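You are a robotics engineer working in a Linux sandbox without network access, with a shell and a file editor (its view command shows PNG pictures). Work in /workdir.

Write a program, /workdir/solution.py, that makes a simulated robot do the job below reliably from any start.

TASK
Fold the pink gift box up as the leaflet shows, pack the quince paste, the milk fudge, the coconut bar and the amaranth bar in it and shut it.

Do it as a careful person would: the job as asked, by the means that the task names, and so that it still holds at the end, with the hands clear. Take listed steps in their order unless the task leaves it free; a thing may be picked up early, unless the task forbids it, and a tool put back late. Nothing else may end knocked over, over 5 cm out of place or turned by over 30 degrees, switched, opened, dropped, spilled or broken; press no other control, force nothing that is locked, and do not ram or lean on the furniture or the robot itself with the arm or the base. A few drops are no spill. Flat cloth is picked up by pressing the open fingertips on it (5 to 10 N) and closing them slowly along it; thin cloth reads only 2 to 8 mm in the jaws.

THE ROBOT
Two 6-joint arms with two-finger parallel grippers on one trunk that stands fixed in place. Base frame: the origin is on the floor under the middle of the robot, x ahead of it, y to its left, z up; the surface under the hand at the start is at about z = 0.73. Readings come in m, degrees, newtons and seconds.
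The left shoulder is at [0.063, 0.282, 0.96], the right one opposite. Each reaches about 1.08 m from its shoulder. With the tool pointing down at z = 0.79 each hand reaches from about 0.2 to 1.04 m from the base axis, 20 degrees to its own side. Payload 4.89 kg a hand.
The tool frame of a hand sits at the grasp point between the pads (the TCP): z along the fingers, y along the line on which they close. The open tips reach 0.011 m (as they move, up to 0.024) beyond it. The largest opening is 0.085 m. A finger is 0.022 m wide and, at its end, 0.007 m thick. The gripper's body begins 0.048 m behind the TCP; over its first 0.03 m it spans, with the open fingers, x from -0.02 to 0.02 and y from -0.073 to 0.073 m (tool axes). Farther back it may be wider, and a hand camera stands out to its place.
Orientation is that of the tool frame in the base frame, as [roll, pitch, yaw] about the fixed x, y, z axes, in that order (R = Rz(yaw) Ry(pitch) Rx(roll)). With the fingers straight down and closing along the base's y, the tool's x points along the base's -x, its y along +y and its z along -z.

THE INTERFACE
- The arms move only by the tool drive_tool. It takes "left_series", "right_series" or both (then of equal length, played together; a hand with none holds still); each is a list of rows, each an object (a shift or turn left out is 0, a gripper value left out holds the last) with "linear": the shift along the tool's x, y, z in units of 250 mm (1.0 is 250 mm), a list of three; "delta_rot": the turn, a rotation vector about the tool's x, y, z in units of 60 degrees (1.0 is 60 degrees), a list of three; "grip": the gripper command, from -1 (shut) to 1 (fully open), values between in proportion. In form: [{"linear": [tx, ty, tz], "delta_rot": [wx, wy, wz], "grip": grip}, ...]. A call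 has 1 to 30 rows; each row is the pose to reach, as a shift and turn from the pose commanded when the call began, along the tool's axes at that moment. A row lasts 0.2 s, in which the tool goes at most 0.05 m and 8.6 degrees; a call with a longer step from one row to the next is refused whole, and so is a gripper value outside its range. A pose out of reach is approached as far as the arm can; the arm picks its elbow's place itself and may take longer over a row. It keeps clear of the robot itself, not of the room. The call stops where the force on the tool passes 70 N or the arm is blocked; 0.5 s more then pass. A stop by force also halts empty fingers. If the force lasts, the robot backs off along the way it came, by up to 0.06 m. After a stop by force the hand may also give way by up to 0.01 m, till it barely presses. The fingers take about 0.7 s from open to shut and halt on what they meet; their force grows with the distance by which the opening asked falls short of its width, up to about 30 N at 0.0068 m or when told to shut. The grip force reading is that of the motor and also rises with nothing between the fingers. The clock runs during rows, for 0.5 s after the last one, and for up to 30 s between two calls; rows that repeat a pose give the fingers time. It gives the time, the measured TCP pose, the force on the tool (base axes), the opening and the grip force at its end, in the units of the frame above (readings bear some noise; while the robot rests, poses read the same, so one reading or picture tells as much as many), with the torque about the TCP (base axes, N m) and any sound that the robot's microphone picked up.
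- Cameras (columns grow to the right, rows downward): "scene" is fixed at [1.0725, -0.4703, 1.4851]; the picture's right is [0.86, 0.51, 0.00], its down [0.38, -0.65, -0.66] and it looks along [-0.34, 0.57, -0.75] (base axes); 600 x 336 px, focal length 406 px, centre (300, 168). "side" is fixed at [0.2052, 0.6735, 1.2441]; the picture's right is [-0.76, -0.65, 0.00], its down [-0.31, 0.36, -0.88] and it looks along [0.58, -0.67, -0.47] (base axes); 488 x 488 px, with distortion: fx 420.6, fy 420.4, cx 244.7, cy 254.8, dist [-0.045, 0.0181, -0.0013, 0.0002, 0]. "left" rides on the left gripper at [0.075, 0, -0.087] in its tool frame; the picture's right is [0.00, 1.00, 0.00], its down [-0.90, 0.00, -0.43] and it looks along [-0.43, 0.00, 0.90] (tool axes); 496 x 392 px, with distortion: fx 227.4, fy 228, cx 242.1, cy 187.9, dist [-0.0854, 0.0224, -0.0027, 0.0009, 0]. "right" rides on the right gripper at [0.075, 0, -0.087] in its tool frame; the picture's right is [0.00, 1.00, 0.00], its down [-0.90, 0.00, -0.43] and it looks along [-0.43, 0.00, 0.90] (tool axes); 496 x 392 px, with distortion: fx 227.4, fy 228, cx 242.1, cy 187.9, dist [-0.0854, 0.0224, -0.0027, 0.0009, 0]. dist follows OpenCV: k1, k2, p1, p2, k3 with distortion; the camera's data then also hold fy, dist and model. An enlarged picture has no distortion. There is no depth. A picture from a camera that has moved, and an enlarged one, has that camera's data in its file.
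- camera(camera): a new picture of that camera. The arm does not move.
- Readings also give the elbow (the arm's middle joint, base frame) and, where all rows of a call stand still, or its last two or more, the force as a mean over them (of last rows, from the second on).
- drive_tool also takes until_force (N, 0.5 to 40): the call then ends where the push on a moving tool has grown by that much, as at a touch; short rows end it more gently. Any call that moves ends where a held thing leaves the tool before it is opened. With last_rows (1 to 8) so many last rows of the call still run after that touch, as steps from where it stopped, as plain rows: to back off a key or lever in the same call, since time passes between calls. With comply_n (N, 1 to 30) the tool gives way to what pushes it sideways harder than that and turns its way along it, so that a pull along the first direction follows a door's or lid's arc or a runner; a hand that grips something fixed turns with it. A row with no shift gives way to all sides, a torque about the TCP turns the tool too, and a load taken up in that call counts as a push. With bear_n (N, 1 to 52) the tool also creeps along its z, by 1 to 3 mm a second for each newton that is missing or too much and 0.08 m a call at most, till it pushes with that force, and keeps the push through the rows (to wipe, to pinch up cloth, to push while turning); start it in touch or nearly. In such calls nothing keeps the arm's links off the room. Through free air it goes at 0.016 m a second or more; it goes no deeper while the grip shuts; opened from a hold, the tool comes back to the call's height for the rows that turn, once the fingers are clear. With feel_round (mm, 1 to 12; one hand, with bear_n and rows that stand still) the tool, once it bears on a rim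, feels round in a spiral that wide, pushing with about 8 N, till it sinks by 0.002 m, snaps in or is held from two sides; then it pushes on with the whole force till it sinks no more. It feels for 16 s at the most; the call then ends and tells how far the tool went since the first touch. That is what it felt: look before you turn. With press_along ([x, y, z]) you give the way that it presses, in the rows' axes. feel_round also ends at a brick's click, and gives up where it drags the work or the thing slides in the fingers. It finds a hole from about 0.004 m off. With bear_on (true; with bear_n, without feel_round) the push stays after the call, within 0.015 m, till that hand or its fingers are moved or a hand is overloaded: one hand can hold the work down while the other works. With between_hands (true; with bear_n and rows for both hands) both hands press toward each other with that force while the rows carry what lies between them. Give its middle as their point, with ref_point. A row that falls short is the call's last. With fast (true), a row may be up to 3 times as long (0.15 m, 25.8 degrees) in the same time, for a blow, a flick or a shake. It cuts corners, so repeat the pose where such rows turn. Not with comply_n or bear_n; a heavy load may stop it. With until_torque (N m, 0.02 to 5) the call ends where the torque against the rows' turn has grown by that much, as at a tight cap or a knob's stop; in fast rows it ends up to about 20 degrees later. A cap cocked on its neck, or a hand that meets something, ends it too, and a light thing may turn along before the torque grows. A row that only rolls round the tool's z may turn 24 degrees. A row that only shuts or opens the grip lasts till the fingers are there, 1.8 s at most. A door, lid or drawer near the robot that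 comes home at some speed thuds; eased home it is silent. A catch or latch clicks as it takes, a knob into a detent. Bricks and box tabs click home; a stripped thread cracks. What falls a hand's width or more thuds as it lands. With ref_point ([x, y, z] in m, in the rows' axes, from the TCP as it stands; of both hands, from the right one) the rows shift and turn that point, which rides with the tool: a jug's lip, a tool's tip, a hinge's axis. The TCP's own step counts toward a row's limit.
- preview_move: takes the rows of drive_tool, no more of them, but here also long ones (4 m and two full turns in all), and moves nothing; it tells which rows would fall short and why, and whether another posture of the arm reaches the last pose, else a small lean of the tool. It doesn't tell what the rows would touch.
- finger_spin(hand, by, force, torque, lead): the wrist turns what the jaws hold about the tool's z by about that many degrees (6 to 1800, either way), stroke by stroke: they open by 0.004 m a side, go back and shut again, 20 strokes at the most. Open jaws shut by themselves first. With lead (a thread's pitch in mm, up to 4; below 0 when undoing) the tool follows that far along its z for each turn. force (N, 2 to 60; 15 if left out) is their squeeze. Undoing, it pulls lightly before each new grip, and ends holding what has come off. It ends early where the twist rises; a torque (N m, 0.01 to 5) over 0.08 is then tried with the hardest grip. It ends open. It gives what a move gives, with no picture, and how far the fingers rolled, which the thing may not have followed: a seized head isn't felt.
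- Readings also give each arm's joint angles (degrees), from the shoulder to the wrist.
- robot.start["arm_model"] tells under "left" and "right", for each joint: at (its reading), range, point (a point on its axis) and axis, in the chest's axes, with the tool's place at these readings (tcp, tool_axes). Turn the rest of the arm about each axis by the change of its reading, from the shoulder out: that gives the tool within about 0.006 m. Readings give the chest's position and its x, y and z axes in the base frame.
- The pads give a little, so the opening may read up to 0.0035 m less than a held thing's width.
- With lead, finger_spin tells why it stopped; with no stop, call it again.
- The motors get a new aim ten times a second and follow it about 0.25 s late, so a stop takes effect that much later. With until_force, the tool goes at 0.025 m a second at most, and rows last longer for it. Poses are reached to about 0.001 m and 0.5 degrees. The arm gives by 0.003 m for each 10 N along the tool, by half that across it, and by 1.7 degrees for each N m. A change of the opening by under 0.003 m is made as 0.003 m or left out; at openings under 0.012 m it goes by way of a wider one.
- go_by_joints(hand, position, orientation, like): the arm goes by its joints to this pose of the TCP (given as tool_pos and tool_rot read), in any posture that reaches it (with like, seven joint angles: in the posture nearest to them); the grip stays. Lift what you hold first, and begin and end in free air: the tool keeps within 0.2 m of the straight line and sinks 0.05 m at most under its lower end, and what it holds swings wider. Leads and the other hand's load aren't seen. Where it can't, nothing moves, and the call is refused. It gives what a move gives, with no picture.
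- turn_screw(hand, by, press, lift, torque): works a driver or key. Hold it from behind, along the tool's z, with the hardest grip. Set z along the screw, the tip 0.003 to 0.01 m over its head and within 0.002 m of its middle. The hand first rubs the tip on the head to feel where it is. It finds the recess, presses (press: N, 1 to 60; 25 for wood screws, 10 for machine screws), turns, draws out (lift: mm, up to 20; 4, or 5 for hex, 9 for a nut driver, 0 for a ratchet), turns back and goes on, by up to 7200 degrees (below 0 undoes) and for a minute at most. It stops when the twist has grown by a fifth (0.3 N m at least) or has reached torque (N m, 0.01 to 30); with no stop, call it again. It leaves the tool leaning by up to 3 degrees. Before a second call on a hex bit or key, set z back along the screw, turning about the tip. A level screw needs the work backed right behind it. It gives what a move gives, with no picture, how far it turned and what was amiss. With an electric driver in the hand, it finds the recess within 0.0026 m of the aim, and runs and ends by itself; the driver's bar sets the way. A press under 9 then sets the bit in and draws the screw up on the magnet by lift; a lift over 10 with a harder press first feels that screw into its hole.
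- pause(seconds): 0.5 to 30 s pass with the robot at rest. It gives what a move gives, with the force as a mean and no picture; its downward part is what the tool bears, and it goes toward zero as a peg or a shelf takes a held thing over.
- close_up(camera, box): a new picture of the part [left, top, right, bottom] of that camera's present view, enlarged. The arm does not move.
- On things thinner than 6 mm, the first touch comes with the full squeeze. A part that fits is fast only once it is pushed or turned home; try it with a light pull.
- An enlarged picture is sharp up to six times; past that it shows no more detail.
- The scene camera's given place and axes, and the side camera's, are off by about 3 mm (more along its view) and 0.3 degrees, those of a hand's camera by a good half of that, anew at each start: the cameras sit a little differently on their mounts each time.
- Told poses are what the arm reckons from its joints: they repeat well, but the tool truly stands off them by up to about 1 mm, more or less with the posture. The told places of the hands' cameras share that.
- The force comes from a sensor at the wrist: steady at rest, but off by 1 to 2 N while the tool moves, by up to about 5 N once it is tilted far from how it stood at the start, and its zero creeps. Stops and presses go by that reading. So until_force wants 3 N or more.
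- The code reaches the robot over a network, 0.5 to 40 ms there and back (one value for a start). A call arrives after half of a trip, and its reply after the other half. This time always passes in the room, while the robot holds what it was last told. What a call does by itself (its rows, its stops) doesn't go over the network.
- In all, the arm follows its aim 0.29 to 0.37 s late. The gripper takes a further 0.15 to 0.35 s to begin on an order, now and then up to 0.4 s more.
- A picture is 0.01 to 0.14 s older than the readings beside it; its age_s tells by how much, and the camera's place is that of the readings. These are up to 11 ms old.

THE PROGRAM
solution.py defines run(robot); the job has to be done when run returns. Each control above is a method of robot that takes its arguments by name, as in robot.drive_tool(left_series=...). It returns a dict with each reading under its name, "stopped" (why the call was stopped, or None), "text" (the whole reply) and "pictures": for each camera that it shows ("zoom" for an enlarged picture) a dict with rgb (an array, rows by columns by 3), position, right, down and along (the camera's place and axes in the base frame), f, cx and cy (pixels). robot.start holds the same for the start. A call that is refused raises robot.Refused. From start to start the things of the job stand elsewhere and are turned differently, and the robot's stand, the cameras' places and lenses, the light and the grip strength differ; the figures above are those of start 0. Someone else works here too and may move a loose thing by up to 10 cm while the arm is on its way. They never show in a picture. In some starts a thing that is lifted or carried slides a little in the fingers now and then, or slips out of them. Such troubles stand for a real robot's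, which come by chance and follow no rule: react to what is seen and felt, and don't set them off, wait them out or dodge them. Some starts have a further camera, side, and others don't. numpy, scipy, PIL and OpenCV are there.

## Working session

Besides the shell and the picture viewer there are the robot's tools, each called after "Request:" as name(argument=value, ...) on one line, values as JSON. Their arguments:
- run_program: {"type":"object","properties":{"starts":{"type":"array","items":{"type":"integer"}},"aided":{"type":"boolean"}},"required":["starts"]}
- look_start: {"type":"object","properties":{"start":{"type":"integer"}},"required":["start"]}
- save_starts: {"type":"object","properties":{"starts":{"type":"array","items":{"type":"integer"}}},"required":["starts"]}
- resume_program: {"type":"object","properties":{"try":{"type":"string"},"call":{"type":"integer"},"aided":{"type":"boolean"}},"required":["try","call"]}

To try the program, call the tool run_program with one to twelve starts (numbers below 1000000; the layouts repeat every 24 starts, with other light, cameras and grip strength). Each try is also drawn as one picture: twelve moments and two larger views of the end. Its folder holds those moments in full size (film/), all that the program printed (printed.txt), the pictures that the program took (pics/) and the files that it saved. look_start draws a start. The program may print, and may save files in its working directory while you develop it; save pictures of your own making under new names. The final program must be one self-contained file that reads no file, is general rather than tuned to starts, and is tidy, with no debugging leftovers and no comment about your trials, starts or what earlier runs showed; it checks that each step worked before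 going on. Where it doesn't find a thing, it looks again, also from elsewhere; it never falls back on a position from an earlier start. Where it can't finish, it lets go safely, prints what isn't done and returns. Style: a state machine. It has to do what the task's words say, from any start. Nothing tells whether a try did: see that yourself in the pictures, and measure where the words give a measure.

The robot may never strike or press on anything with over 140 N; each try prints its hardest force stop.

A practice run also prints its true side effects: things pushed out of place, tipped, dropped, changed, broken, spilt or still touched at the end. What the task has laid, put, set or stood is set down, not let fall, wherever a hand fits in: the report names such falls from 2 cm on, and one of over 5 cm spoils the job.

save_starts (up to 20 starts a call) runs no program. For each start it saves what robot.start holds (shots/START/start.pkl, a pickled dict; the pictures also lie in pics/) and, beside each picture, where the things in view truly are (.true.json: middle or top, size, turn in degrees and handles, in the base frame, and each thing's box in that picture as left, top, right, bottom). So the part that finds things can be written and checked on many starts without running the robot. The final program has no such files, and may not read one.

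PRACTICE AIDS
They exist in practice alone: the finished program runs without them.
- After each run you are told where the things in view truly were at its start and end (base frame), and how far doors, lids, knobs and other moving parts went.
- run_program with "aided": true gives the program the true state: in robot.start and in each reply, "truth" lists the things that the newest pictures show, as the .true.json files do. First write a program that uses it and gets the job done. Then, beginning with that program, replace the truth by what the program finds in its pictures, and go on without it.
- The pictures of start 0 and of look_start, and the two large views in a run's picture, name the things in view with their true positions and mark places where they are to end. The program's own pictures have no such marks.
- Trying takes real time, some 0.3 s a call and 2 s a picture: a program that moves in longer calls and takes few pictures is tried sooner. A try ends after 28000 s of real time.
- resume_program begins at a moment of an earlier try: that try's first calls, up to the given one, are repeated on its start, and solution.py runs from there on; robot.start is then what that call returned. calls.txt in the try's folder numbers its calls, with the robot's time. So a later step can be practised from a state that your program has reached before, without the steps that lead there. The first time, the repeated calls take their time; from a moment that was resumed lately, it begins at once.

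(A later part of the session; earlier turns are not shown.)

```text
truly, at the end (base frame, m): pink gift box middle [0.683, -0.002, 0.731], turned -90.0 degrees; quince paste middle [0.703, 0.039, 0.741], turned 89.0 degrees; pink gift box inside top [0.687, -0.002, 0.732], turned -90.0 degrees; milk fudge middle [0.705, -0.037, 0.741], turned -90.0 degrees; coconut bar middle [0.663, -0.043, 0.741], turned -91.0 degrees; amaranth bar middle [0.665, 0.035, 0.741], turned 90.0 degrees; pink gift box right wall top middle [0.683, -0.086, 0.783], turned to 89.2 degrees (shut 90.0, open 0.0); pink gift box left wall top middle [0.683, 0.082, 0.783], turned to 90.0 degrees (shut 90.0, open 0.0); pink gift box right back ear middle [0.712, -0.086, 0.755], turned to 89.5 degrees (shut 90.0, open 0.0); pink gift box right outer wall middle [0.683, -0.088, 0.757], turned to 89.5 degrees (shut 90.0, open 0.0); pink gift box right lid wing middle [0.681, -0.08, 0.763], turned to 88.4 degrees (shut 90.0, open 0.0); pink gift box right inner wall middle [0.683, -0.083, 0.758], turned to 90.4 degrees (shut 90.0, open 0.0); pink gift box left outer wall middle [0.683, 0.084, 0.757], turned to 89.5 degrees (shut 90.0, open 0.0); pink gift box left lid wing middle [0.682, 0.076, 0.763], turned to 88.8 degrees (shut 90.0, open 0.0); pink gift box right front ear middle [0.652, -0.086, 0.756], turned to 89.5 degrees (shut 90.0, open 0.0); pink gift box left inner wall middle [0.683, 0.079, 0.758], turned to 89.2 degrees (shut 90.0, open 0.0)
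truly, parts that move: pink gift box right inner wall turns from 90 (shut) to 0 (open) degrees: 0 at the start, 0 to 107.6 on the way, 90.4 at the end; pink gift box right wall top turns from 90 (shut) to 0 (open) degrees: 0 at the start, -0.1 to 96.1 on the way, 89.2 at the end; pink gift box right outer wall turns from 90 (shut) to 0 (open) degrees: -0 at the start, -0 to 90.5 on the way, 89.5 at the end; pink gift box right front ear turns from 90 (shut) to 0 (open) degrees: -0 at the start, -27.7 to 157.2 on the way, 89.5 at the end; pink gift box left front ear turns from 90 (shut) to 0 (open) degrees: -0 at the start, -27.7 to 161.1 on the way, 89.5 at the end; pink gift box right back ear turns from 90 (shut) to 0 (open) degrees: 0 at the start, -26.7 to 151.4 on the way, 89.5 at the end; pink gift box front wall turns from 90 (shut) to 0 (open) degrees: 0 at the start, 0 to 150 on the way, 89.1 at the end; pink gift box right lid wing turns from 90 (shut) to 0 (open) degrees: 0 at the start, 0 to 145.5 on the way, 88.4 at the end

start 84: the program ran to its end; ended at 737 s after 450 calls; force stops 3, the hardest at 152 N; side effects: none; picture: runs/091_start84/film.png
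truly, at the start (base frame, m): pink gift box middle [0.721, 0.05, 0.731], turned -53.0 degrees; quince paste middle [0.822, 0.201, 0.741], turned 76.0 degrees; pink gift box inside top [0.724, 0.053, 0.732], turned -53.0 degrees; milk fudge middle [0.802, -0.273, 0.739], turned -148.0 degrees; coconut bar middle [0.641, -0.238, 0.739], turned -169.0 degrees; amaranth bar middle [0.659, 0.338, 0.739], turned -87.0 degrees; brass wing nut middle [0.79, 0.397, 0.83], turned -90.0 degrees; mill bridge middle [0.79, 0.461, 0.819], turned -90.0 degrees; brass wing nut middle [0.79, 0.525, 0.83], turned -90.0 degrees; pink gift box left lid wing middle [0.791, 0.223, 0.731], turned to 0.0 degrees (shut 90.0, open 0.0); new grinding disc middle [0.87, 0.321, 0.742], turned -90.0 degrees; pink gift box left back ear middle [0.719, 0.182, 0.731], turned to 0.0 degrees (shut 90.0, open 0.0); pink gift box left inner wall middle [0.62, 0.185, 0.731], turned to -0.0 degrees (shut 90.0, open 0.0); pink gift box left wall top middle [0.637, 0.163, 0.731], turned to -0.0 degrees (shut 90.0, open 0.0); pink gift box left outer wall middle [0.654, 0.14, 0.731], turned to 0.0 degrees (shut 90.0, open 0.0); pink gift box lid middle [0.847, 0.145, 0.731], turned to -0.0 degrees (shut 90.0, open 0.0)
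truly, at the end (base frame, m): pink gift box middle [0.635, -0.001, 0.731], turned -91.0 degrees; quince paste middle [0.655, 0.039, 0.741], turned 90.0 degrees; pink gift box inside top [0.639, -0.001, 0.732], turned -91.0 degrees; milk fudge middle [0.656, -0.038, 0.741], turned -90.0 degrees; coconut bar middle [0.616, -0.043, 0.741], turned 89.0 degrees; amaranth bar middle [0.616, 0.034, 0.741], turned -90.0 degrees; pink gift box right wall top middle [0.633, -0.085, 0.783], turned to 89.7 degrees (shut 90.0, open 0.0); pink gift box left wall top middle [0.637, 0.082, 0.783], turned to 90.2 degrees (shut 90.0, open 0.0); pink gift box right back ear middle [0.662, -0.086, 0.755], turned to 89.5 degrees (shut 90.0, open 0.0); pink gift box right outer wall middle [0.633, -0.087, 0.757], turned to 89.5 degrees (shut 90.0, open 0.0); pink gift box right lid wing middle [0.631, -0.08, 0.762], turned to 88.0 degrees (shut 90.0, open 0.0); pink gift box right inner wall middle [0.633, -0.083, 0.758], turned to 90.3 degrees (shut 90.0, open 0.0); pink gift box left outer wall middle [0.637, 0.085, 0.757], turned to 89.5 degrees (shut 90.0, open 0.0); pink gift box left lid wing middle [0.635, 0.077, 0.762], turned to 88.8 degrees (shut 90.0, open 0.0); pink gift box left inner wall middle [0.636, 0.079, 0.757], turned to 89.0 degrees (shut 90.0, open 0.0); pink gift box right front ear middle [0.602, -0.084, 0.756], turned to 89.5 degrees (shut 90.0, open 0.0)
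truly, parts that move: pink gift box left lid wing turns from 90 (shut) to 0 (open) degrees: 0 at the start, 0 to 143.8 on the way, 88.8 at the end; pink gift box left back ear turns from 90 (shut) to 0 (open) degrees: 0 at the start, -27.7 to 147.7 on the way, 89.5 at the end; pink gift box left inner wall turns from 90 (shut) to 0 (open) degrees: -0 at the start, -0 to 106.9 on the way, 89 at the end; pink gift box left wall top turns from 90 (shut) to 0 (open) degrees: -0 at the start, -0.1 to 102.9 on the way, 90.2 at the end; pink gift box left outer wall turns from 90 (shut) to 0 (open) degrees: 0 at the start, 0 to 90.5 on the way, 89.5 at the end; pink gift box lid turns from 90 (shut) to 0 (open) degrees: -0 at the start, -35.5 to 90.4 on the way, 90.4 at the end; pink gift box right outer wall turns from 90 (shut) to 0 (open) degrees: -0 at the start, -0 to 90.5 on the way, 89.5 at the end; pink gift box right wall top turns from 90 (shut) to 0 (open) degrees: -0 at the start, -0.1 to 95 on the way, 89.7 at the end

start 86: the program ran to its end; ended at 631 s after 371 calls; force stops 0; side effects: none; picture: runs/091_start86/film.png
truly, at the start (base frame, m): pink gift box middle [0.73, 0.071, 0.731], turned -81.0 degrees; quince paste middle [0.712, 0.351, 0.739], turned -28.0 degrees; pink gift box inside top [0.734, 0.072, 0.732], turned -81.0 degrees; milk fudge middle [0.935, -0.087, 0.739], turned 82.0 degrees; coconut bar middle [0.841, -0.162, 0.739], turned -117.0 degrees; amaranth bar middle [0.936, 0.256, 0.739], turned -25.0 degrees; pink gift box right inner wall middle [0.755, -0.095, 0.731], turned to 0.0 degrees (shut 90.0, open 0.0); pink gift box right wall top middle [0.751, -0.068, 0.731], turned to 0.0 degrees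 (shut 90.0, open 0.0); pink gift box right front ear middle [0.669, -0.046, 0.731], turned to -0.0 degrees (shut 90.0, open 0.0); pink gift box right outer wall middle [0.747, -0.04, 0.731], turned to -0.0 degrees (shut 90.0, open 0.0); brass wing nut middle [0.84, 0.497, 0.83], turned -90.0 degrees; pink gift box right back ear middle [0.823, -0.023, 0.731], turned to 0.0 degrees (shut 90.0, open 0.0); mill bridge middle [0.84, 0.561, 0.819], turned -90.0 degrees; pink gift box front wall middle [0.652, 0.059, 0.731], turned to 0.0 degrees (shut 90.0, open 0.0); pink gift box left inner wall middle [0.705, 0.237, 0.731], turned to 0.0 degrees (shut 90.0, open 0.0); pink gift box right lid wing middle [0.903, -0.001, 0.731], turned to 0.0 degrees (shut 90.0, open 0.0)
truly, at the end (base frame, m): pink gift box middle [0.683, 0.054, 0.731], turned -90.0 degrees; quince paste middle [0.705, 0.095, 0.741], turned -91.0 degrees; pink gift box inside top [0.687, 0.054, 0.732], turned -90.0 degrees; milk fudge middle [0.704, 0.018, 0.741], turned 90.0 degrees; coconut bar middle [0.663, 0.013, 0.741], turned -91.0 degrees; amaranth bar middle [0.664, 0.09, 0.741], turned -90.0 degrees; pink gift box left wall top middle [0.683, 0.138, 0.783], turned to 90.6 degrees (shut 90.0, open 0.0); pink gift box right wall top middle [0.683, -0.03, 0.783], turned to 89.4 degrees (shut 90.0, open 0.0); pink gift box left back ear middle [0.712, 0.137, 0.755], turned to 89.5 degrees (shut 90.0, open 0.0); pink gift box left outer wall middle [0.683, 0.14, 0.757], turned to 89.5 degrees (shut 90.0, open 0.0); pink gift box left lid wing middle [0.681, 0.132, 0.763], turned to 87.8 degrees (shut 90.0, open 0.0); pink gift box left inner wall middle [0.683, 0.135, 0.757], turned to 89.5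 degrees (shut 90.0, open 0.0); pink gift box left front ear middle [0.652, 0.137, 0.756], turned to 89.5 degrees (shut 90.0, open 0.0); pink gift box right outer wall middle [0.683, -0.032, 0.757], turned to 89.5 degrees (shut 90.0, open 0.0); pink gift box right lid wing middle [0.681, -0.024, 0.763], turned to 87.8 degrees (shut 90.0, open 0.0); pink gift box right inner wall middle [0.683, -0.028, 0.758], turned to 90.8 degrees (shut 90.0, open 0.0)
truly, parts that move: pink gift box right inner wall turns from 90 (shut) to 0 (open) degrees: 0 at the start, 0 to 107.8 on the way, 90.8 at the end; pink gift box right wall top turns from 90 (shut) to 0 (open) degrees: 0 at the start, -0.1 to 103 on the way, 89.4 at the end; pink gift box right front ear turns from 90 (shut) to 0 (open) degrees: -0 at the start, -27.7 to 158.9 on the way, 89.5 at the end; pink gift box right outer wall turns from 90 (shut) to 0 (open) degrees: -0 at the start, -0 to 90.5 on the way, 89.5 at the end; pink gift box right back ear turns from 90 (shut) to 0 (open) degrees: 0 at the start, -27.7 to 149.9 on the way, 89.5 at the end; pink gift box front wall turns from 90 (shut) to 0 (open) degrees: 0 at the start, 0 to 149.3 on the way, 89.1 at the end; pink gift box left inner wall turns from 90 (shut) to 0 (open) degrees: 0 at the start, 0 to 107.8 on the way, 89.5 at the end; pink gift box right lid wing turns from 90 (shut) to 0 (open) degrees: 0 at the start, 0 to 143.1 on the way, 87.8 at the end

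start 89: the program ran to its end; ended at 644 s after 368 calls; force stops 0; side effects: none; picture: runs/091_start89/film.png
truly, at the start (base frame, m): pink gift box middle [0.683, 0.07, 0.731], turned -73.0 degrees; quince paste middle [0.619, 0.22, 0.741], turned 143.0 degrees; pink gift box inside top [0.687, 0.071, 0.732], turned -73.0 degrees; milk fudge middle [0.68, -0.213, 0.739], turned 40.0 degrees; coconut bar middle [0.88, -0.169, 0.739], turned 116.0 degrees; amaranth bar middle [0.762, 0.316, 0.739], turned -148.0 degrees; pink gift box right front ear middle [0.639, -0.054, 0.731], turned to -0.0 degrees (shut 90.0, open 0.0); pink gift box right inner wall middle [0.731, -0.091, 0.731], turned to 0.0 degrees (shut 90.0, open 0.0); pink gift box left inner wall middle [0.634, 0.231, 0.731], turned to 0.0 degrees (shut 90.0, open 0.0); pink gift box right wall top middle [0.723, -0.064, 0.731], turned to -0.0 degrees (shut 90.0, open 0.0); pink gift box right outer wall middle [0.715, -0.037, 0.731], turned to -0.0 degrees (shut 90.0, open 0.0); brass wing nut middle [0.79, 0.447, 0.83], turned -90.0 degrees; pink gift box front wall middle [0.607, 0.047, 0.731], turned to 0.0 degrees (shut 90.0, open 0.0); pink gift box left wall top middle [0.642, 0.205, 0.731], turned to 0.0 degrees (shut 90.0, open 0.0); pink gift box left outer wall middle [0.65, 0.177, 0.731], turned to -0.0 degrees (shut 90.0, open 0.0); pink gift box left front ear middle [0.577, 0.15, 0.731], turned to -0.0 degrees (shut 90.0, open 0.0)
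truly, at the end (base frame, m): pink gift box middle [0.635, 0.009, 0.731], turned -91.0 degrees; quince paste middle [0.659, 0.048, 0.741], turned 88.0 degrees; pink gift box inside top [0.639, 0.009, 0.732], turned -91.0 degrees; milk fudge middle [0.66, -0.028, 0.741], turned 89.0 degrees; coconut bar middle [0.616, -0.033, 0.741], turned -93.0 degrees; amaranth bar middle [0.618, 0.045, 0.741], turned -92.0 degrees; pink gift box right wall top middle [0.634, -0.075, 0.783], turned to 91.9 degrees (shut 90.0, open 0.0); pink gift box left wall top middle [0.636, 0.093, 0.783], turned to 89.9 degrees (shut 90.0, open 0.0); pink gift box right back ear middle [0.664, -0.075, 0.755], turned to 89.5 degrees (shut 90.0, open 0.0); pink gift box right outer wall middle [0.634, -0.077, 0.757], turned to 89.5 degrees (shut 90.0, open 0.0); pink gift box right lid wing middle [0.633, -0.069, 0.762], turned to 87.9 degrees (shut 90.0, open 0.0); pink gift box right inner wall middle [0.634, -0.072, 0.757], turned to 88.2 degrees (shut 90.0, open 0.0); pink gift box left outer wall middle [0.636, 0.095, 0.757], turned to 89.5 degrees (shut 90.0, open 0.0); pink gift box left lid wing middle [0.635, 0.087, 0.762], turned to 88.4 degrees (shut 90.0, open 0.0); pink gift box right front ear middle [0.603, -0.074, 0.756], turned to 89.5 degrees (shut 90.0, open 0.0); pink gift box left inner wall middle [0.636, 0.09, 0.758], turned to 89.7 degrees (shut 90.0, open 0.0)
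truly, parts that move: pink gift box right front ear turns from 90 (shut) to 0 (open) degrees: -0 at the start, -28.8 to 159.8 on the way, 89.5 at the end; pink gift box right inner wall turns from 90 (shut) to 0 (open) degrees: 0 at the start, 0 to 105.2 on the way, 88.2 at the end; pink gift box left inner wall turns from 90 (shut) to 0 (open) degrees: 0 at the start, 0 to 106.7 on the way, 89.7 at the end; pink gift box right wall top turns from 90 (shut) to 0 (open) degrees: -0 at the start, -0.1 to 101.7 on the way, 91.9 at the end; pink gift box right outer wall turns from 90 (shut) to 0 (open) degrees: -0 at the start, -0 to 90.5 on the way, 89.5 at the end; pink gift box front wall turns from 90 (shut) to 0 (open) degrees: 0 at the start, 0 to 150.4 on the way, 89.2 at the end; pink gift box left wall top turns from 90 (shut) to 0 (open) degrees: 0 at the start, 0 to 102.8 on the way, 89.9 at the end; pink gift box left outer wall turns from 90 (shut) to 0 (open) degrees: -0 at the start, -0 to 90.5 on the way, 89.5 at the end

start 92: the program ran to its end; ended at 673 s after 410 calls; force stops 0; side effects: none; picture: runs/091_start92/film.png
truly, at the start (base frame, m): pink gift box middle [0.687, -0.026, 0.731], turned -67.0 degrees; quince paste middle [0.69, 0.252, 0.739], turned -162.0 degrees; pink gift box inside top [0.691, -0.024, 0.732], turned -67.0 degrees; milk fudge middle [0.715, -0.289, 0.739], turned 136.0 degrees; coconut bar middle [0.803, -0.253, 0.739], turned 172.0 degrees; amaranth bar middle [0.84, 0.209, 0.739], turned -30.0 degrees; pink gift box right front ear middle [0.657, -0.155, 0.731], turned to -0.0 degrees (shut 90.0, open 0.0); pink gift box front wall middle [0.615, -0.057, 0.731], turned to 0.0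 degrees (shut 90.0, open 0.0); pink gift box right wall top middle [0.742, -0.155, 0.731], turned to 0.0 degrees (shut 90.0, open 0.0); pink gift box right inner wall middle [0.753, -0.181, 0.731], turned to 0.0 degrees (shut 90.0, open 0.0); pink gift box right outer wall middle [0.731, -0.129, 0.731], turned to -0.0 degrees (shut 90.0, open 0.0); pink gift box left inner wall middle [0.621, 0.129, 0.731], turned to 0.0 degrees (shut 90.0, open 0.0); pink gift box left wall top middle [0.632, 0.103, 0.731], turned to 0.0 degrees (shut 90.0, open 0.0); pink gift box left front ear middle [0.574, 0.042, 0.731], turned to -0.0 degrees (shut 90.0, open 0.0); pink gift box left outer wall middle [0.643, 0.077, 0.731], turned to -0.0 degrees (shut 90.0, open 0.0); pink gift box right back ear middle [0.801, -0.094, 0.731], turned to 0.0 degrees (shut 90.0, open 0.0)
truly, at the end (base frame, m): pink gift box middle [0.63, -0.021, 0.731], turned -90.0 degrees; quince paste middle [0.65, 0.019, 0.741], turned -91.0 degrees; pink gift box inside top [0.634, -0.021, 0.732], turned -90.0 degrees; milk fudge middle [0.649, -0.057, 0.741], turned 90.0 degrees; coconut bar middle [0.609, -0.062, 0.741], turned 89.0 degrees; amaranth bar middle [0.61, 0.015, 0.741], turned -90.0 degrees; pink gift box right wall top middle [0.63, -0.105, 0.783], turned to 90.3 degrees (shut 90.0, open 0.0); pink gift box left wall top middle [0.63, 0.063, 0.783], turned to 91.3 degrees (shut 90.0, open 0.0); pink gift box right back ear middle [0.66, -0.105, 0.755], turned to 89.5 degrees (shut 90.0, open 0.0); pink gift box right outer wall middle [0.63, -0.107, 0.757], turned to 89.5 degrees (shut 90.0, open 0.0); pink gift box right lid wing middle [0.628, -0.099, 0.763], turned to 88.8 degrees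 (shut 90.0, open 0.0); pink gift box right inner wall middle [0.63, -0.102, 0.757], turned to 88.9 degrees (shut 90.0, open 0.0); pink gift box left lid wing middle [0.629, 0.057, 0.763], turned to 87.7 degrees (shut 90.0, open 0.0); pink gift box left outer wall middle [0.63, 0.065, 0.757], turned to 89.5 degrees (shut 90.0, open 0.0); pink gift box right front ear middle [0.599, -0.105, 0.756], turned to 89.5 degrees (shut 90.0, open 0.0); pink gift box left inner wall middle [0.63, 0.06, 0.757], turned to 88.9 degrees (shut 90.0, open 0.0)
truly, parts that move: pink gift box right front ear turns from 90 (shut) to 0 (open) degrees: -0 at the start, -27.7 to 159.5 on the way, 89.5 at the end; pink gift box front wall turns from 90 (shut) to 0 (open) degrees: 0 at the start, 0 to 149.5 on the way, 89.2 at the end; pink gift box right wall top turns from 90 (shut) to 0 (open) degrees: 0 at the start, -0.1 to 102.9 on the way, 90.3 at the end; pink gift box right inner wall turns from 90 (shut) to 0 (open) degrees: 0 at the start, 0 to 104.8 on the way, 88.9 at the end; pink gift box right outer wall turns from 90 (shut) to 0 (open) degrees: -0 at the start, -0 to 90.5 on the way, 89.5 at the end; pink gift box left inner wall turns from 90 (shut) to 0 (open) degrees: 0 at the start, 0 to 106.8 on the way, 88.9 at the end; pink gift box left wall top turns from 90 (shut) to 0 (open) degrees: 0 at the start, -0.1 to 101.7 on the way, 91.3 at the end; pink gift box left front ear turns from 90 (shut) to 0 (open) degrees: -0 at the start, -27.7 to 161.6 on the way, 89.5 at the end

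start 69: the program ran to its end; ended at 722 s after 433 calls; force stops 0; side effects: none; picture: runs/091_start69/film.png
truly, at the start (base frame, m): pink gift box middle [0.851, -0.148, 0.731], turned 77.0 degrees; quince paste middle [0.708, 0.133, 0.739], turned 76.0 degrees; pink gift box inside top [0.847, -0.147, 0.732], turned 77.0 degrees; milk fudge middle [0.67, -0.357, 0.739], turned -44.0 degrees; coconut bar middle [0.903, -0.346, 0.739], turned -6.0 degrees; amaranth bar middle [0.659, 0.274, 0.739], turned -148.0 degrees; brass wing nut middle [0.79, 0.347, 0.83], turned -90.0 degrees; pink gift box right lid wing middle [0.717, -0.018, 0.731], turned to 0.0 degrees (shut 90.0, open 0.0); mill bridge middle [0.79, 0.411, 0.819], turned -90.0 degrees; pink gift box left inner wall middle [0.813, -0.312, 0.731], turned to 0.0 degrees (shut 90.0, open 0.0); pink gift box left lid wing middle [0.674, -0.206, 0.731], turned to 0.0 degrees (shut 90.0, open 0.0); pink gift box left back ear middle [0.751, -0.234, 0.731], turned to 0.0 degrees (shut 90.0, open 0.0); pink gift box left wall top middle [0.82, -0.285, 0.731], turned to 0.0 degrees (shut 90.0, open 0.0); new grinding disc middle [0.87, 0.271, 0.742], turned -90.0 degrees; pink gift box left outer wall middle [0.826, -0.257, 0.731], turned to -0.0 degrees (shut 90.0, open 0.0); pink gift box right back ear middle [0.799, -0.027, 0.731], turned to 0.0 degrees (shut 90.0, open 0.0)
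truly, at the end (base frame, m): pink gift box middle [0.634, -0.061, 0.731], turned -90.0 degrees; quince paste middle [0.653, -0.02, 0.741], turned 90.0 degrees; pink gift box inside top [0.638, -0.061, 0.732], turned -90.0 degrees; milk fudge middle [0.655, -0.097, 0.741], turned -91.0 degrees; coconut bar middle [0.614, -0.103, 0.741], turned -90.0 degrees; amaranth bar middle [0.614, -0.025, 0.741], turned -90.0 degrees; pink gift box right wall top middle [0.634, -0.145, 0.783], turned to 90.5 degrees (shut 90.0, open 0.0); pink gift box left wall top middle [0.634, 0.023, 0.783], turned to 90.3 degrees (shut 90.0, open 0.0); pink gift box right back ear middle [0.663, -0.145, 0.755], turned to 89.5 degrees (shut 90.0, open 0.0); pink gift box right outer wall middle [0.633, -0.147, 0.757], turned to 89.5 degrees (shut 90.0, open 0.0); pink gift box right lid wing middle [0.632, -0.139, 0.763], turned to 88.3 degrees (shut 90.0, open 0.0); pink gift box right inner wall middle [0.634, -0.142, 0.757], turned to 89.1 degrees (shut 90.0, open 0.0); pink gift box left lid wing middle [0.632, 0.017, 0.763], turned to 87.7 degrees (shut 90.0, open 0.0); pink gift box left outer wall middle [0.634, 0.025, 0.757], turned to 89.5 degrees (shut 90.0, open 0.0); pink gift box right front ear middle [0.603, -0.145, 0.756], turned to 89.5 degrees (shut 90.0, open 0.0); pink gift box left inner wall middle [0.634, 0.02, 0.757], turned to 89.9 degrees (shut 90.0, open 0.0)
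truly, parts that move: pink gift box right lid wing turns from 90 (shut) to 0 (open) degrees: 0 at the start, 0 to 142.5 on the way, 88.3 at the end; pink gift box left inner wall turns from 90 (shut) to 0 (open) degrees: 0 at the start, 0 to 107.3 on the way, 89.9 at the end; pink gift box left lid wing turns from 90 (shut) to 0 (open) degrees: 0 at the start, 0 to 145.3 on the way, 87.7 at the end; pink gift box left back ear turns from 90 (shut) to 0 (open) degrees: 0 at the start, -28.5 to 150.3 on the way, 89.5 at the end; pink gift box left wall top turns from 90 (shut) to 0 (open) degrees: 0 at the start, -0.1 to 102.9 on the way, 90.3 at the end; pink gift box left outer wall turns from 90 (shut) to 0 (open) degrees: -0 at the start, -0 to 90.5 on the way, 89.5 at the end; pink gift box right back ear turns from 90 (shut) to 0 (open) degrees: 0 at the start, -28.5 to 151.9 on the way, 89.5 at the end; pink gift box back wall turns from 90 (shut) to 0 (open) degrees: -0 at the start, -0.7 to 150.4 on the way, 91.2 at the end

start 70: the program ran to its end; ended at 629 s after 373 calls; force stops 0; side effects: none; picture: runs/091_start70/film.png
truly, at the start (base frame, m): pink gift box middle [0.771, -0.097, 0.731], turned -99.0 degrees; quince paste middle [0.939, 0.091, 0.739], turned -11.0 degrees; pink gift box inside top [0.775, -0.098, 0.732], turned -99.0 degrees; milk fudge middle [0.936, -0.335, 0.739], turned -94.0 degrees; coconut bar middle [0.845, -0.317, 0.739], turned -23.0 degrees; amaranth bar middle [0.752, 0.155, 0.739], turned -65.0 degrees; pink gift box right inner wall middle [0.745, -0.263, 0.731], turned to 0.0 degrees (shut 90.0, open 0.0); pink gift box right wall top middle [0.749, -0.236, 0.731], turned to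 0.0 degrees (shut 90.0, open 0.0); pink gift box right outer wall middle [0.753, -0.208, 0.731], turned to -0.0 degrees (shut 90.0, open 0.0); pink gift box right front ear middle [0.677, -0.19, 0.731], turned to -0.0 degrees (shut 90.0, open 0.0); pink gift box right back ear middle [0.831, -0.215, 0.731], turned to 0.0 degrees (shut 90.0, open 0.0); pink gift box left front ear middle [0.71, 0.02, 0.731], turned to -0.0 degrees (shut 90.0, open 0.0); pink gift box right lid wing middle [0.913, -0.218, 0.731], turned to 0.0 degrees (shut 90.0, open 0.0); brass wing nut middle [0.84, 0.347, 0.83], turned -90.0 degrees; pink gift box front wall middle [0.693, -0.085, 0.731], turned to 0.0 degrees (shut 90.0, open 0.0); pink gift box back wall middle [0.849, -0.109, 0.731], turned to -0.0 degrees (shut 90.0, open 0.0)
truly, at the end (base frame, m): pink gift box middle [0.68, -0.031, 0.731], turned -90.0 degrees; quince paste middle [0.701, 0.011, 0.741], turned 88.0 degrees; pink gift box inside top [0.684, -0.031, 0.732], turned -90.0 degrees; milk fudge middle [0.698, -0.066, 0.741], turned -90.0 degrees; coconut bar middle [0.66, -0.072, 0.741], turned -91.0 degrees; amaranth bar middle [0.662, 0.005, 0.741], turned -91.0 degrees; pink gift box right wall top middle [0.68, -0.115, 0.783], turned to 90.9 degrees (shut 90.0, open 0.0); pink gift box left wall top middle [0.68, 0.052, 0.783], turned to 92.5 degrees (shut 90.0, open 0.0); pink gift box right back ear middle [0.709, -0.115, 0.755], turned to 89.5 degrees (shut 90.0, open 0.0); pink gift box right outer wall middle [0.68, -0.117, 0.757], turned to 89.5 degrees (shut 90.0, open 0.0); pink gift box right lid wing middle [0.678, -0.109, 0.763], turned to 87.9 degrees (shut 90.0, open 0.0); pink gift box right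 inner wall middle [0.68, -0.113, 0.757], turned to 89.1 degrees (shut 90.0, open 0.0); pink gift box left lid wing middle [0.679, 0.047, 0.763], turned to 87.7 degrees (shut 90.0, open 0.0); pink gift box left outer wall middle [0.68, 0.055, 0.757], turned to 89.5 degrees (shut 90.0, open 0.0); pink gift box right front ear middle [0.649, -0.115, 0.756], turned to 89.5 degrees (shut 90.0, open 0.0); pink gift box left inner wall middle [0.68, 0.05, 0.757], turned to 87.7 degrees (shut 90.0, open 0.0)
truly, parts that move: pink gift box right inner wall turns from 90 (shut) to 0 (open) degrees: 0 at the start, 0 to 105.4 on the way, 89.1 at the end; pink gift box right wall top turns from 90 (shut) to 0 (open) degrees: 0 at the start, 0 to 102.9 on the way, 90.9 at the end; pink gift box right outer wall turns from 90 (shut) to 0 (open) degrees: -0 at the start, -0 to 90.5 on the way, 89.5 at the end; pink gift box right front ear turns from 90 (shut) to 0 (open) degrees: -0 at the start, -27.7 to 161.3 on the way, 89.5 at the end; pink gift box right back ear turns from 90 (shut) to 0 (open) degrees: 0 at the start, -27.7 to 150.2 on the way, 89.5 at the end; pink gift box left front ear turns from 90 (shut) to 0 (open) degrees: -0 at the start, -27.7 to 158.7 on the way, 89.5 at the end; pink gift box right lid wing turns from 90 (shut) to 0 (open) degrees: 0 at the start, 0 to 143.7 on the way, 87.9 at the end; pink gift box front wall turns from 90 (shut) to 0 (open) degrees: 0 at the start, 0 to 149.5 on the way, 89.1 at the end
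```

```bash
cd /workdir; dev/lg.sh 091 | cut -c1-190
```

```text
== start64: 2 parks, 2 drags, [584s #345] end
   pick 222 qui l 58 20 w=53.7 F=0.9 ([0.684, 0.378, 0.739], -90.0) [-1. -2.]
== start69: 1 parks, 7 drags, [722s #433] end
   pick 28 qui l 58 6 w=54.0 F=0.7 ([0.708, 0.133, 0.739], 76.0) [-1. -1.]
   pick 354 ama l 58 6 w=84.8 F=0.0 ([0.627, 0.21, 0.739], -145.0) None
PACK: the amaranth bar is not where it was
#354 RECOVER 574s 634,-62,-90.5 e(-1,2,1)
== start70: 2 parks, 2 drags, [629s #373] end
   pick 225 qui l 58 20 w=82.4 F=0.0 ([0.795, 0.216, 0.739], 84.0) None
PACK: the quince paste is not where it was
#225 RECOVER 393s 682,-30,-90.6 e(-0,1,1)
== start71: 2 parks, 3 drags, [626s #370] end
   pick 28 qui l 58 6 w=53.4 F=1.2 ([0.711, 0.154, 0.739], 104.0) [-2. -3.]
== start72: 3 parks, 3 drags, [663s #393] end
   pick 28 coc r 58 6 w=58.4 F=5.1 ([0.772, -0.17, 0.739], -116.0) [ 1. -2.]
   pick 270 qui l 58 20 w=54.0 F=1.0 ([0.706, 0.416, 0.739], 152.0) [-1. -3.]
   pick 316 coc r 58 6 w=58.4 F=5.2 ([0.805, -0.156, 0.739], -89.0) [ 0. -2.]
== start76: 3 parks, 3 drags, [679s #417] end
   pick 268 qui l 58 20 w=53.9 F=1.1 ([0.665, 0.399, 0.739], -25.0) [ 0. -3.]
   pick 338 ama l 58 6 w=82.1 F=0.1 ([0.686, 0.416, 0.739], -97.0) None
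PACK: the amaranth bar is not where it was
#338 RECOVER 536s 682,61,-90.1 e(2,1,0)
== start77: 2 parks, 4 drags, [642s #383] end
== start80: 3 parks, 3 drags, [706s #417] end
   pick 28 qui l 58 6 w=54.3 F=1.2 ([0.697, 0.208, 0.739], 113.0) [ 0. -2.]
   pick 315 coc r 58 6 w=82.1 F=0.1 ([0.66, -0.259, 0.739], 1.0) None
PACK: the coconut bar is not where it was
#315 RECOVER 522s 682,-1,-90.3 e(0,1,0)
#386 WINGS 656s 683,-1,-90.5 e(-0,-5,0) rw=96/85
== start84: 2 parks, 3 drags, [737s #450] end
   ! 50 pick_up/close_on_sweet row 6 (left hand): the held thing left the tool l:z0.760 w31.2 F0.7
   pick 52 qui l 34 6 w=31.2 F=1.2 ([0.822, 0.201, 0.741], 76.0) [-1. -2.]
   ! 137 front_wall/set_front_wall row 15 (left hand): the force on the tool passed its limit at 70 N (the readings are from after the stop) r:z0.779 w0.0 F20.6
FRONT_WALL: stopped in row 15 (left hand): the force on the tool passed its limit at 70 N (the readings are from after the stop); the commanded pose is now the measured one
#137 RECOVER 216s 594,0,-89.5 e(0,-3,-0)
   ! 202 side_walls/wrap_side_wall row 5 (right hand): the force on the tool passed its limit at 152 N (the readings are from after the stop) r:z0.750 w0.0 F19.9
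SIDE_WALLS: stopped in row 5 (right hand): the force on the tool passed its limit at 152 N (the readings are from after the stop); the commanded pose is now the measured one
#202 RECOVER 356s 596,0,-88.4 e(1,0,0)
   ! 220 side_walls/wrap_side_wall row 5 (right hand): the force on the tool passed its limit at 126 N (the readings are from after the stop) r:z0.750 w0.0 F0.1
SIDE_WALLS: stopped in row 5 (right hand): the force on the tool passed its limit at 126 N (the readings are from after the stop); the commanded pose is now the measured one
#220 RECOVER 385s 598,-1,-88.2 e(0,-2,0)
   pick 302 qui l 58 20 w=82.4 F=0.1 ([0.792, 0.296, 0.739], 86.0) None
PACK: the quince paste is not where it was
#302 RECOVER 505s 634,-1,-90.2 e(1,-0,0)
== start86: 3 parks, 2 drags, [631s #371] end
   ! 216 side_walls/seat_side_wall row 3 (right hand): the held thing left the tool r:z0.766 w6.4 F37.7
   ! 224 press_side_wall/lift_off row 3 (right hand): the held thing left the tool r:z0.823 w0.0 F31.4
== start89: 3 parks, 2 drags, [644s #368] end
== start92: 1 parks, 3 drags, [673s #410] end
   ! 270 pack/carry row 5 (right hand): the held thing left the tool r:z0.790 w55.2 F0.0
PACK: the sweet has slipped out of the fingers
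#271 RECOVER 454s 634,-21,-90.1 e(-1,1,0)
   ! 325 pack/carry row 7 (left hand): the held thing left the tool l:z0.789 w51.7 F0.1
PACK: the sweet has slipped out of the fingers
#326 RECOVER 528s 634,-21,-90.1 e(-1,1,0)
#400 LID 673s 634,-21,-90.1 e(0,-4,0) l=90/? f=90/?
```

```bash
cd /workdir; cut -c1-150 runs/091_start84/log.txt | sed -n '1p;11,34p'; sed -n 131,138p runs/091_start84/calls.txt; ls runs/091_start84 | grep state_1[0-9][0-9] | tr '\n' ' '; grep -h "FRONT_WALL [0-9]" runs/0{81,90,91}_start*/log.txt | awk '{print $4,$5,$6}' | sort | tr '\n' ';'
```

```text
#2 SURVEY 14s 722,51,-53.2 e(0,-1,0) site [592.   0.] 1 coc0.95e1 mil0.53e4 qui0.52e4 ama0.49e2
#77 DRAG 126s 618,-0,-82.5 e(-0,-1,-0)
#87 SURVEY 130s 599,0,-88.1 e(0,-2,0)
#92 DRAG 148s 599,0,-88.1 e(0,-2,0)
#102 SURVEY 163s 594,0,-89.5 e(0,-2,-0)
#115 BACK_WALL 199s 594,0,-89.5 e(0,-3,-0) bw=84/82 l=-16/-16
   ! 137 front_wall/set_front_wall row 15 (left hand): the force on the tool passed its limit at 70 N (the readings are from after the stop) r:z0.779 
#133 FRONT_WALL 210s 594,0,-89.5 e(0,-3,-0)
FRONT_WALL: stopped in row 15 (left hand): the force on the tool passed its limit at 70 N (the readings are from after the stop); the commanded pose i
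#137 RECOVER 216s 594,0,-89.5 e(0,-3,-0)
#141 SURVEY 228s 596,0,-88.4 e(0,-2,-1)
#151 FRONT_WALL 250s 596,0,-88.4 e(0,-1,0) fw=90/87
   pinch_front_wall w=2.0 F=19.4
#160 EARS 290s 596,0,-88.4 e(1,0,-1) bw=76/76 lfe=102/92 lbe=87/86
   pinch_front_wall w=2.0 F=19.0
#176 EARS 331s 596,0,-88.4 e(1,0,0) rfe=96/94 rbe=87/88
#192 SIDE_WALLS 346s 596,0,-88.4 e(1,0,0) bw=87/86 l=0/2
   ! 202 side_walls/wrap_side_wall row 5 (right hand): the force on the tool passed its limit at 152 N (the readings are from after the stop) r:z0.750
#200 SIDE_WALLS 349s 596,0,-88.4 e(1,0,0)
SIDE_WALLS: stopped in row 5 (right hand): the force on the tool passed its limit at 152 N (the readings are from after the stop); the commanded pose 
#202 RECOVER 356s 596,0,-88.4 e(1,0,0)
#206 SURVEY 370s 598,-1,-88.2 e(0,-2,0)
   pinch_front_wall w=2.0 F=19.6
   ! 220 side_walls/wrap_side_wall row 5 (right hand): the force on the tool passed its limit at 126 N (the readings are from after the stop) r:z0.750
#216 SIDE_WALLS 377s 598,-1,-88.2 e(0,-2,0)
131 197.3 s pause
132 197.3 s close_up
133 198.6 s drive_tool
134 201.0 s drive_tool
135 203.2 s drive_tool
136 206.0 s drive_tool
137 209.6 s drive_tool
138 212.2 s drive_tool
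state_102.b64 state_115.b64 state_133.b64 state_137.b64 state_141.b64 state_151.b64 state_160.b64 state_176.b64 state_192.b64 543,0,-90.3 e(0,-0,0) fw=90/88;544,0,-90.2 e(-1,-2,0) ;544,0,-90.5 e(-1,0,1) fw=90/87;545,1,-89.5 e(-0,0,1) fw=90/86;591,20,-89.4 e(-0,-0,0) fw=90/87;593,-1,-89.6 e(-1,-0,1) fw=90/88;593,-20,-89.8 e(-1,0,1) fw=90/87;593,-20,-90.0 e(0,-0,-0) fw=90/88;593,-46,-89.9 e(0,-0,1) fw=90/87;593,-60,-89.9 e(-0,0,1) fw=90/86;593,-70,-90.4 e(1,1,0) fw=90/87;593,80,-89.9 e(-0,-0,-1) fw=90/88;594,-101,-90.0 e(0,0,1) fw=90/87;594,-20,-89.8 e(-1,-2,1) fw=90/87;594,0,-89.5 e(0,-3,-0) ;595,-0,-89.1 e(1,0,0) fw=90/87;595,11,-89.7 e(0,-1,1) fw=90/87;595,24,-89.6 e(0,-1,-0) fw=90/87;595,6,-89.7 e(-0,-1,1) fw=90/87;595,61,-90.3 e(1,0,-1) fw=90/87;596,0,-88.4 e(0,-1,0) fw=90/87;641,-0,-89.8 e(-0,-0,-0) fw=90/87;641,-0,-89.8 e(-1,0,-0) fw=90/87;641,-0,-90.3 e(-0,-1,0) fw=90/87;641,-0,-90.4 e(-0,1,0) fw=90/88;641,-71,-90.1 e(-1,0,0) fw=90/87;641,-81,-90.1 e(1,1,1) fw=90/87;641,61,-90.3 e(-0,-0,-1) fw=90/87;642,106,-90.6 e(0,0,-0) fw=90/87;642,55,-89.7 e(0,-0,-0) fw=90/87;642,60,-90.4 e(-1,0,-1) fw=90/86;642,61,-90.3 e(1,-1,-1) fw=90/87;642,62,-90.6 e(-0,-0,-0) fw=90/87;643,-31,-90.2 e(-1,0,0) fw=90/87;643,101,-90.5 e(0,-1,-0) fw=90/87;643,61,-90.0 e(-0,-1,-1) fw=90/86;644,81,-90.0 e(-1,-0,-1) fw=90/88;
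```

```bash
cd /workdir && ls src dev runs | tail -80 && wc -l src/*.py && cat src/a_core.py
```

```text
069_start9
070_start13
070_start15
070_start20
070_start22
070_start23
070_start30
070_start31
070_start32
070_start33
070_start34
071_start23
072_start35
072_start36
072_start37
072_start38
072_start39
072_start40
072_start41
072_start42
072_start43
072_start44
072_start45
072_start47
073_start44
074_start44
075_start44
076_start44
077_start44
078_start44
079_start44
080_start44
081_start46
081_start48
081_start49
081_start50
081_start51
081_start52
081_start53
081_start54
081_start55
081_start56
081_start57
081_start58
087_start51
088_start51
089_start51
090_start1011
090_start58
090_start59
090_start60
090_start61
090_start62
090_start63
090_start64
090_start65
090_start66
090_start67
090_start68
091_start64
091_start69
091_start70
091_start71
091_start72
091_start76
091_start77
091_start80
091_start84
091_start86
091_start89
091_start92

src:
a_core.py
b_card.py
c_vision.py
d_scene.py
e_folds.py
f_moves.py
g_job.py
  237 src/a_core.py
   74 src/b_card.py
  276 src/c_vision.py
  133 src/d_scene.py
  315 src/e_folds.py
  216 src/f_moves.py
  525 src/g_job.py
 1776 total
"""Folds the pink gift box, packs the four sweets in it and shuts it.

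Sweets that lie in the way are set aside, and the flat blank is dragged to the table's near edge, where a finger can get
under the card. One hand holds the box while the other folds it in the leaflet's order: back wall, front wall, ears,
side walls. Then the sweets go in, and wings, flap and lid are closed. After each step the hands' cameras compare the
box with a model of the card, and the state machine in `Job` goes on with the first step that does not show as done.

Lengths are in m in the base frame and in mm in a `BoxFrame`; angles are in degrees.
A lean is the three arguments of `attitude`.
"""
import math
import re
from collections import Counter
from enum import Enum, auto
from itertools import permutations

import cv2
import numpy as np
from scipy.spatial.transform import Rotation

HANDS = ("left", "right")
OPENING = 85.0
UP = np.array([0.0, 0.0, 1.0])
DOWN = -UP
TABLE_HEIGHT = 0.73
ARM_REACH = 0.905


class Setback(Exception):
    """A step could not be carried out."""


# -------- Geometry and the arms ---------------------------------------------------------------------------------------

def sin(degrees):
    return math.sin(math.radians(degrees))


def cos(degrees):
    return math.cos(math.radians(degrees))


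def unit(vector):
    vector = np.asarray(vector, float)
    return vector / np.linalg.norm(vector)


def turn(axis, degrees):
    return Rotation.from_rotvec(unit(axis) * math.radians(degrees)).as_matrix()


def heading(degrees):
    return np.array([cos(degrees), sin(degrees), 0.0])


def wrapped(degrees, period=360.0):
    return (degrees + period / 2) % period - period / 2


def attitude(tilt, toward, camera):
    """Tool axes: fingers down, camera at azimuth `camera`, then leant by `tilt` toward azimuth `toward`."""
    x = heading(camera)
    return turn(heading(toward + 90), tilt) @ np.column_stack([x, np.cross(DOWN, x), DOWN])


def tip_reach(width):
    """How far (mm) the fingertips stand out beyond the TCP at an opening."""
    return math.sqrt(58.0 ** 2 - (width / 2 - 5) ** 2) - 33.7


def tip_corners(axes, width):
    """The outer corners of the fingertips, from the middle between them."""
    half = width / 2 + 6.5
    return np.array([(x, y, 0.0) for x in (-11, 11) for y in (-half, half)]) @ axes.T


class Arms:
    """Drives the hands through waypoints (position in m, axes, opening in mm or None) of the base frame."""

    def __init__(self, robot):
        self.robot = robot
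        self.reading = robot.start
        self.clicks = self.knocks = 0
        self.aim = {hand: self.pose(hand) for hand in HANDS}
        self.shoulders = {hand: np.add(self.reading["chest position"], self.reading["arm_model"][hand]["point"][0])
                          for hand in HANDS}

    def pose(self, hand):
        angles = self.reading[hand + "_tool_rot"]
        return np.array(self.reading[hand + "_tool_pos"], float), Rotation.from_euler("xyz", angles, True).as_matrix()

    def width(self, hand):
        return self.reading[hand + "_gripper_width"] * 1000

    def squeeze(self, hand):
        return self.reading[hand + "_grip_force"]

    def settle(self, *hands):
        """In free air the measured pose is the commanded one."""
        for hand in hands:
            self.aim[hand] = self.pose(hand)

    def _steps(self, hand, way, stride, swing):
        position, axes = self.aim[hand]
        steps = []
        for goal, goal_axes, width in way:
            rotation = Rotation.from_matrix(axes.T @ goal_axes).as_rotvec()
            need = max(np.linalg.norm(goal - position) * 1000 / stride, math.degrees(np.linalg.norm(rotation)) / swing)
            count = max(1, math.ceil(need - 1e-9))
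            for share in np.arange(1, count + 1) / count:
                steps.append((position + (goal - position) * share,
                              axes @ Rotation.from_rotvec(rotation * share).as_matrix(), width))
            position, axes = goal, goal_axes
        return steps

    def _rows(self, hand, steps):
        position, axes = self.aim[hand]
        rows = []
        for goal, goal_axes, width in steps:
            row = {"linear": (axes.T @ (goal - position) / 0.25).tolist(),
                   "delta_rot": (Rotation.from_matrix(axes.T @ goal_axes).as_rotvec(degrees=True) / 60).tolist()}
            if width is not None:
                row["grip"] = float(np.clip(2 * width / OPENING - 1, -1, 1))
            rows.append(row)
        return rows

    def move(self, ways, stride=45.0, swing=8.0, watch=None, **options):
        """Plays one way for each hand named, in rows of at most `stride` mm and `swing` degrees.

        The robot also stops where it feels something leave the fingers; `watch` is called then."""
        steps = {hand: self._steps(hand, way, stride, swing) for hand, way in ways.items()}
        length = max(map(len, steps.values()))
        for series in steps.values():
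            series += [series[-1]] * (length - len(series))
        for first in range(0, length, 30):
            part = {hand: series[first:first + 30] for hand, series in steps.items()}
            rows = {hand + "_series": self._rows(hand, series) for hand, series in part.items()}
            self.reading = self.robot.drive_tool(**rows, **options)
            self.clicks += self.reading["text"].count("click")
            stopped = self.reading["stopped"]
            if stopped:
                self.settle(*ways)
                if "left the tool" not in stopped:
                    self.knocks += 1
                    raise Setback(stopped)
                if watch:
                    watch()
                row = first + int(re.search(r"row (\d+)", self.reading["text"])[1]) - 1
                rest = {hand: series[row:] for hand, series in steps.items()}
                return self.move(rest, stride, swing, watch, **options)
            for hand, series in part.items():
                self.aim[hand] = series[-1][:2]

    def fly(self, ways, **options):
        """A move that ends in free air."""
        self.move(ways, **options)
        self.settle(*ways)
        for hand, way in ways.items():
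            if np.linalg.norm(self.aim[hand][0] - way[-1][0]) > 0.01:
                raise Setback(f"the {hand} hand fell short")

    def stretch(self, hand, waypoint):
        """How far (m) a waypoint takes the wrist from the shoulder."""
        return np.linalg.norm(waypoint[0] - 0.24 * waypoint[1][..., 2] - self.shoulders[hand], axis=-1)

    def bear(self, hand, newtons, stay=False):
        """Presses the hand straight down on what is just under it."""
        position, axes = self.aim[hand]
        options = {"bear_on": True} if stay else {}
        self.move({hand: [(position, axes, None)] * 8}, bear_n=newtons, press_along=(axes.T @ DOWN).tolist(), **options)
        self.settle(hand)

    def lift_off(self, *hands):
        """Takes the hands off what they press on."""
        self.settle(*hands)
        self.move({hand: [self.raised(hand, 22)] for hand in hands}, stride=8)
        self.settle(*hands)

    def withdraw(self, hand):
        """Draws a hand back along its fingers, then up until it is clear of everything."""
        self.settle(hand)
        position, axes = self.aim[hand]
        if position[2] < TABLE_HEIGHT + 0.26:
            back = position - 0.06 * axes[:, 2]
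            clear = np.r_[back[:2], max(back[2], TABLE_HEIGHT + 0.26)]
            self.move({hand: [(back, axes, None), (clear, axes, None)]}, stride=25)
            self.settle(hand)

    def grip(self, hand, width):
        self.move({hand: [(*self.aim[hand], width)]})

    def wait(self, seconds):
        self.reading = self.robot.pause(seconds=seconds)

    def raised(self, hand, mm, width=None):
        position, axes = self.aim[hand]
        return position + UP * mm / 1000, axes, width


class BoxFrame:
    """The box's own frame, in mm: X to its right, Y toward its lid, Z up from the table.

    With side = -1 everything is mirrored, so that one description serves both hands."""

    def __init__(self, origin, yaw, side=1):
        self.origin, self.yaw, self.side = np.asarray(origin, float), yaw, side
        self.axes = turn(UP, yaw) @ np.diag([side, 1.0, 1.0])
        self.worker, self.holder = HANDS[::-1] if side > 0 else HANDS

    def facing(self, side):
        return BoxFrame(self.origin, self.yaw, side)

    def mirror(self):
        return self.facing(-self.side)

    def to_base(self, point):
        return self.origin + np.asarray(point, float) @ self.axes.T / 1000

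    def from_base(self, point):
        return (np.asarray(point, float) - self.origin) @ self.axes * 1000

    def tips(self, point, lean, width=0.0):
        """The waypoint that puts the middle between the fingertips at a point."""
        axes = self.axes @ attitude(*lean) @ np.diag([1.0, self.side, 1.0])
        return self.to_base(point) - axes[:, 2] * tip_reach(width) / 1000, axes, width

    def corner(self, point, lean, push=DOWN, width=0.0):
        """The waypoint that puts at a point the corner or edge of the fingertips that leads along `push`."""
        corners = tip_corners(attitude(*lean), width)
        lead = corners @ unit(push)
        return self.tips(np.asarray(point, float) - corners[lead > lead.max() - 0.3].mean(0), lean, width)

    def touching(self, point, lean, push, width=0.0):
        """The waypoint at which the fingertips, centred over a point of a face, just touch it along `push`."""
        push = unit(push)
        lead = (tip_corners(attitude(*lean), width) @ push).max()
        return self.tips(np.asarray(point, float) - push * lead, lean, width)
```

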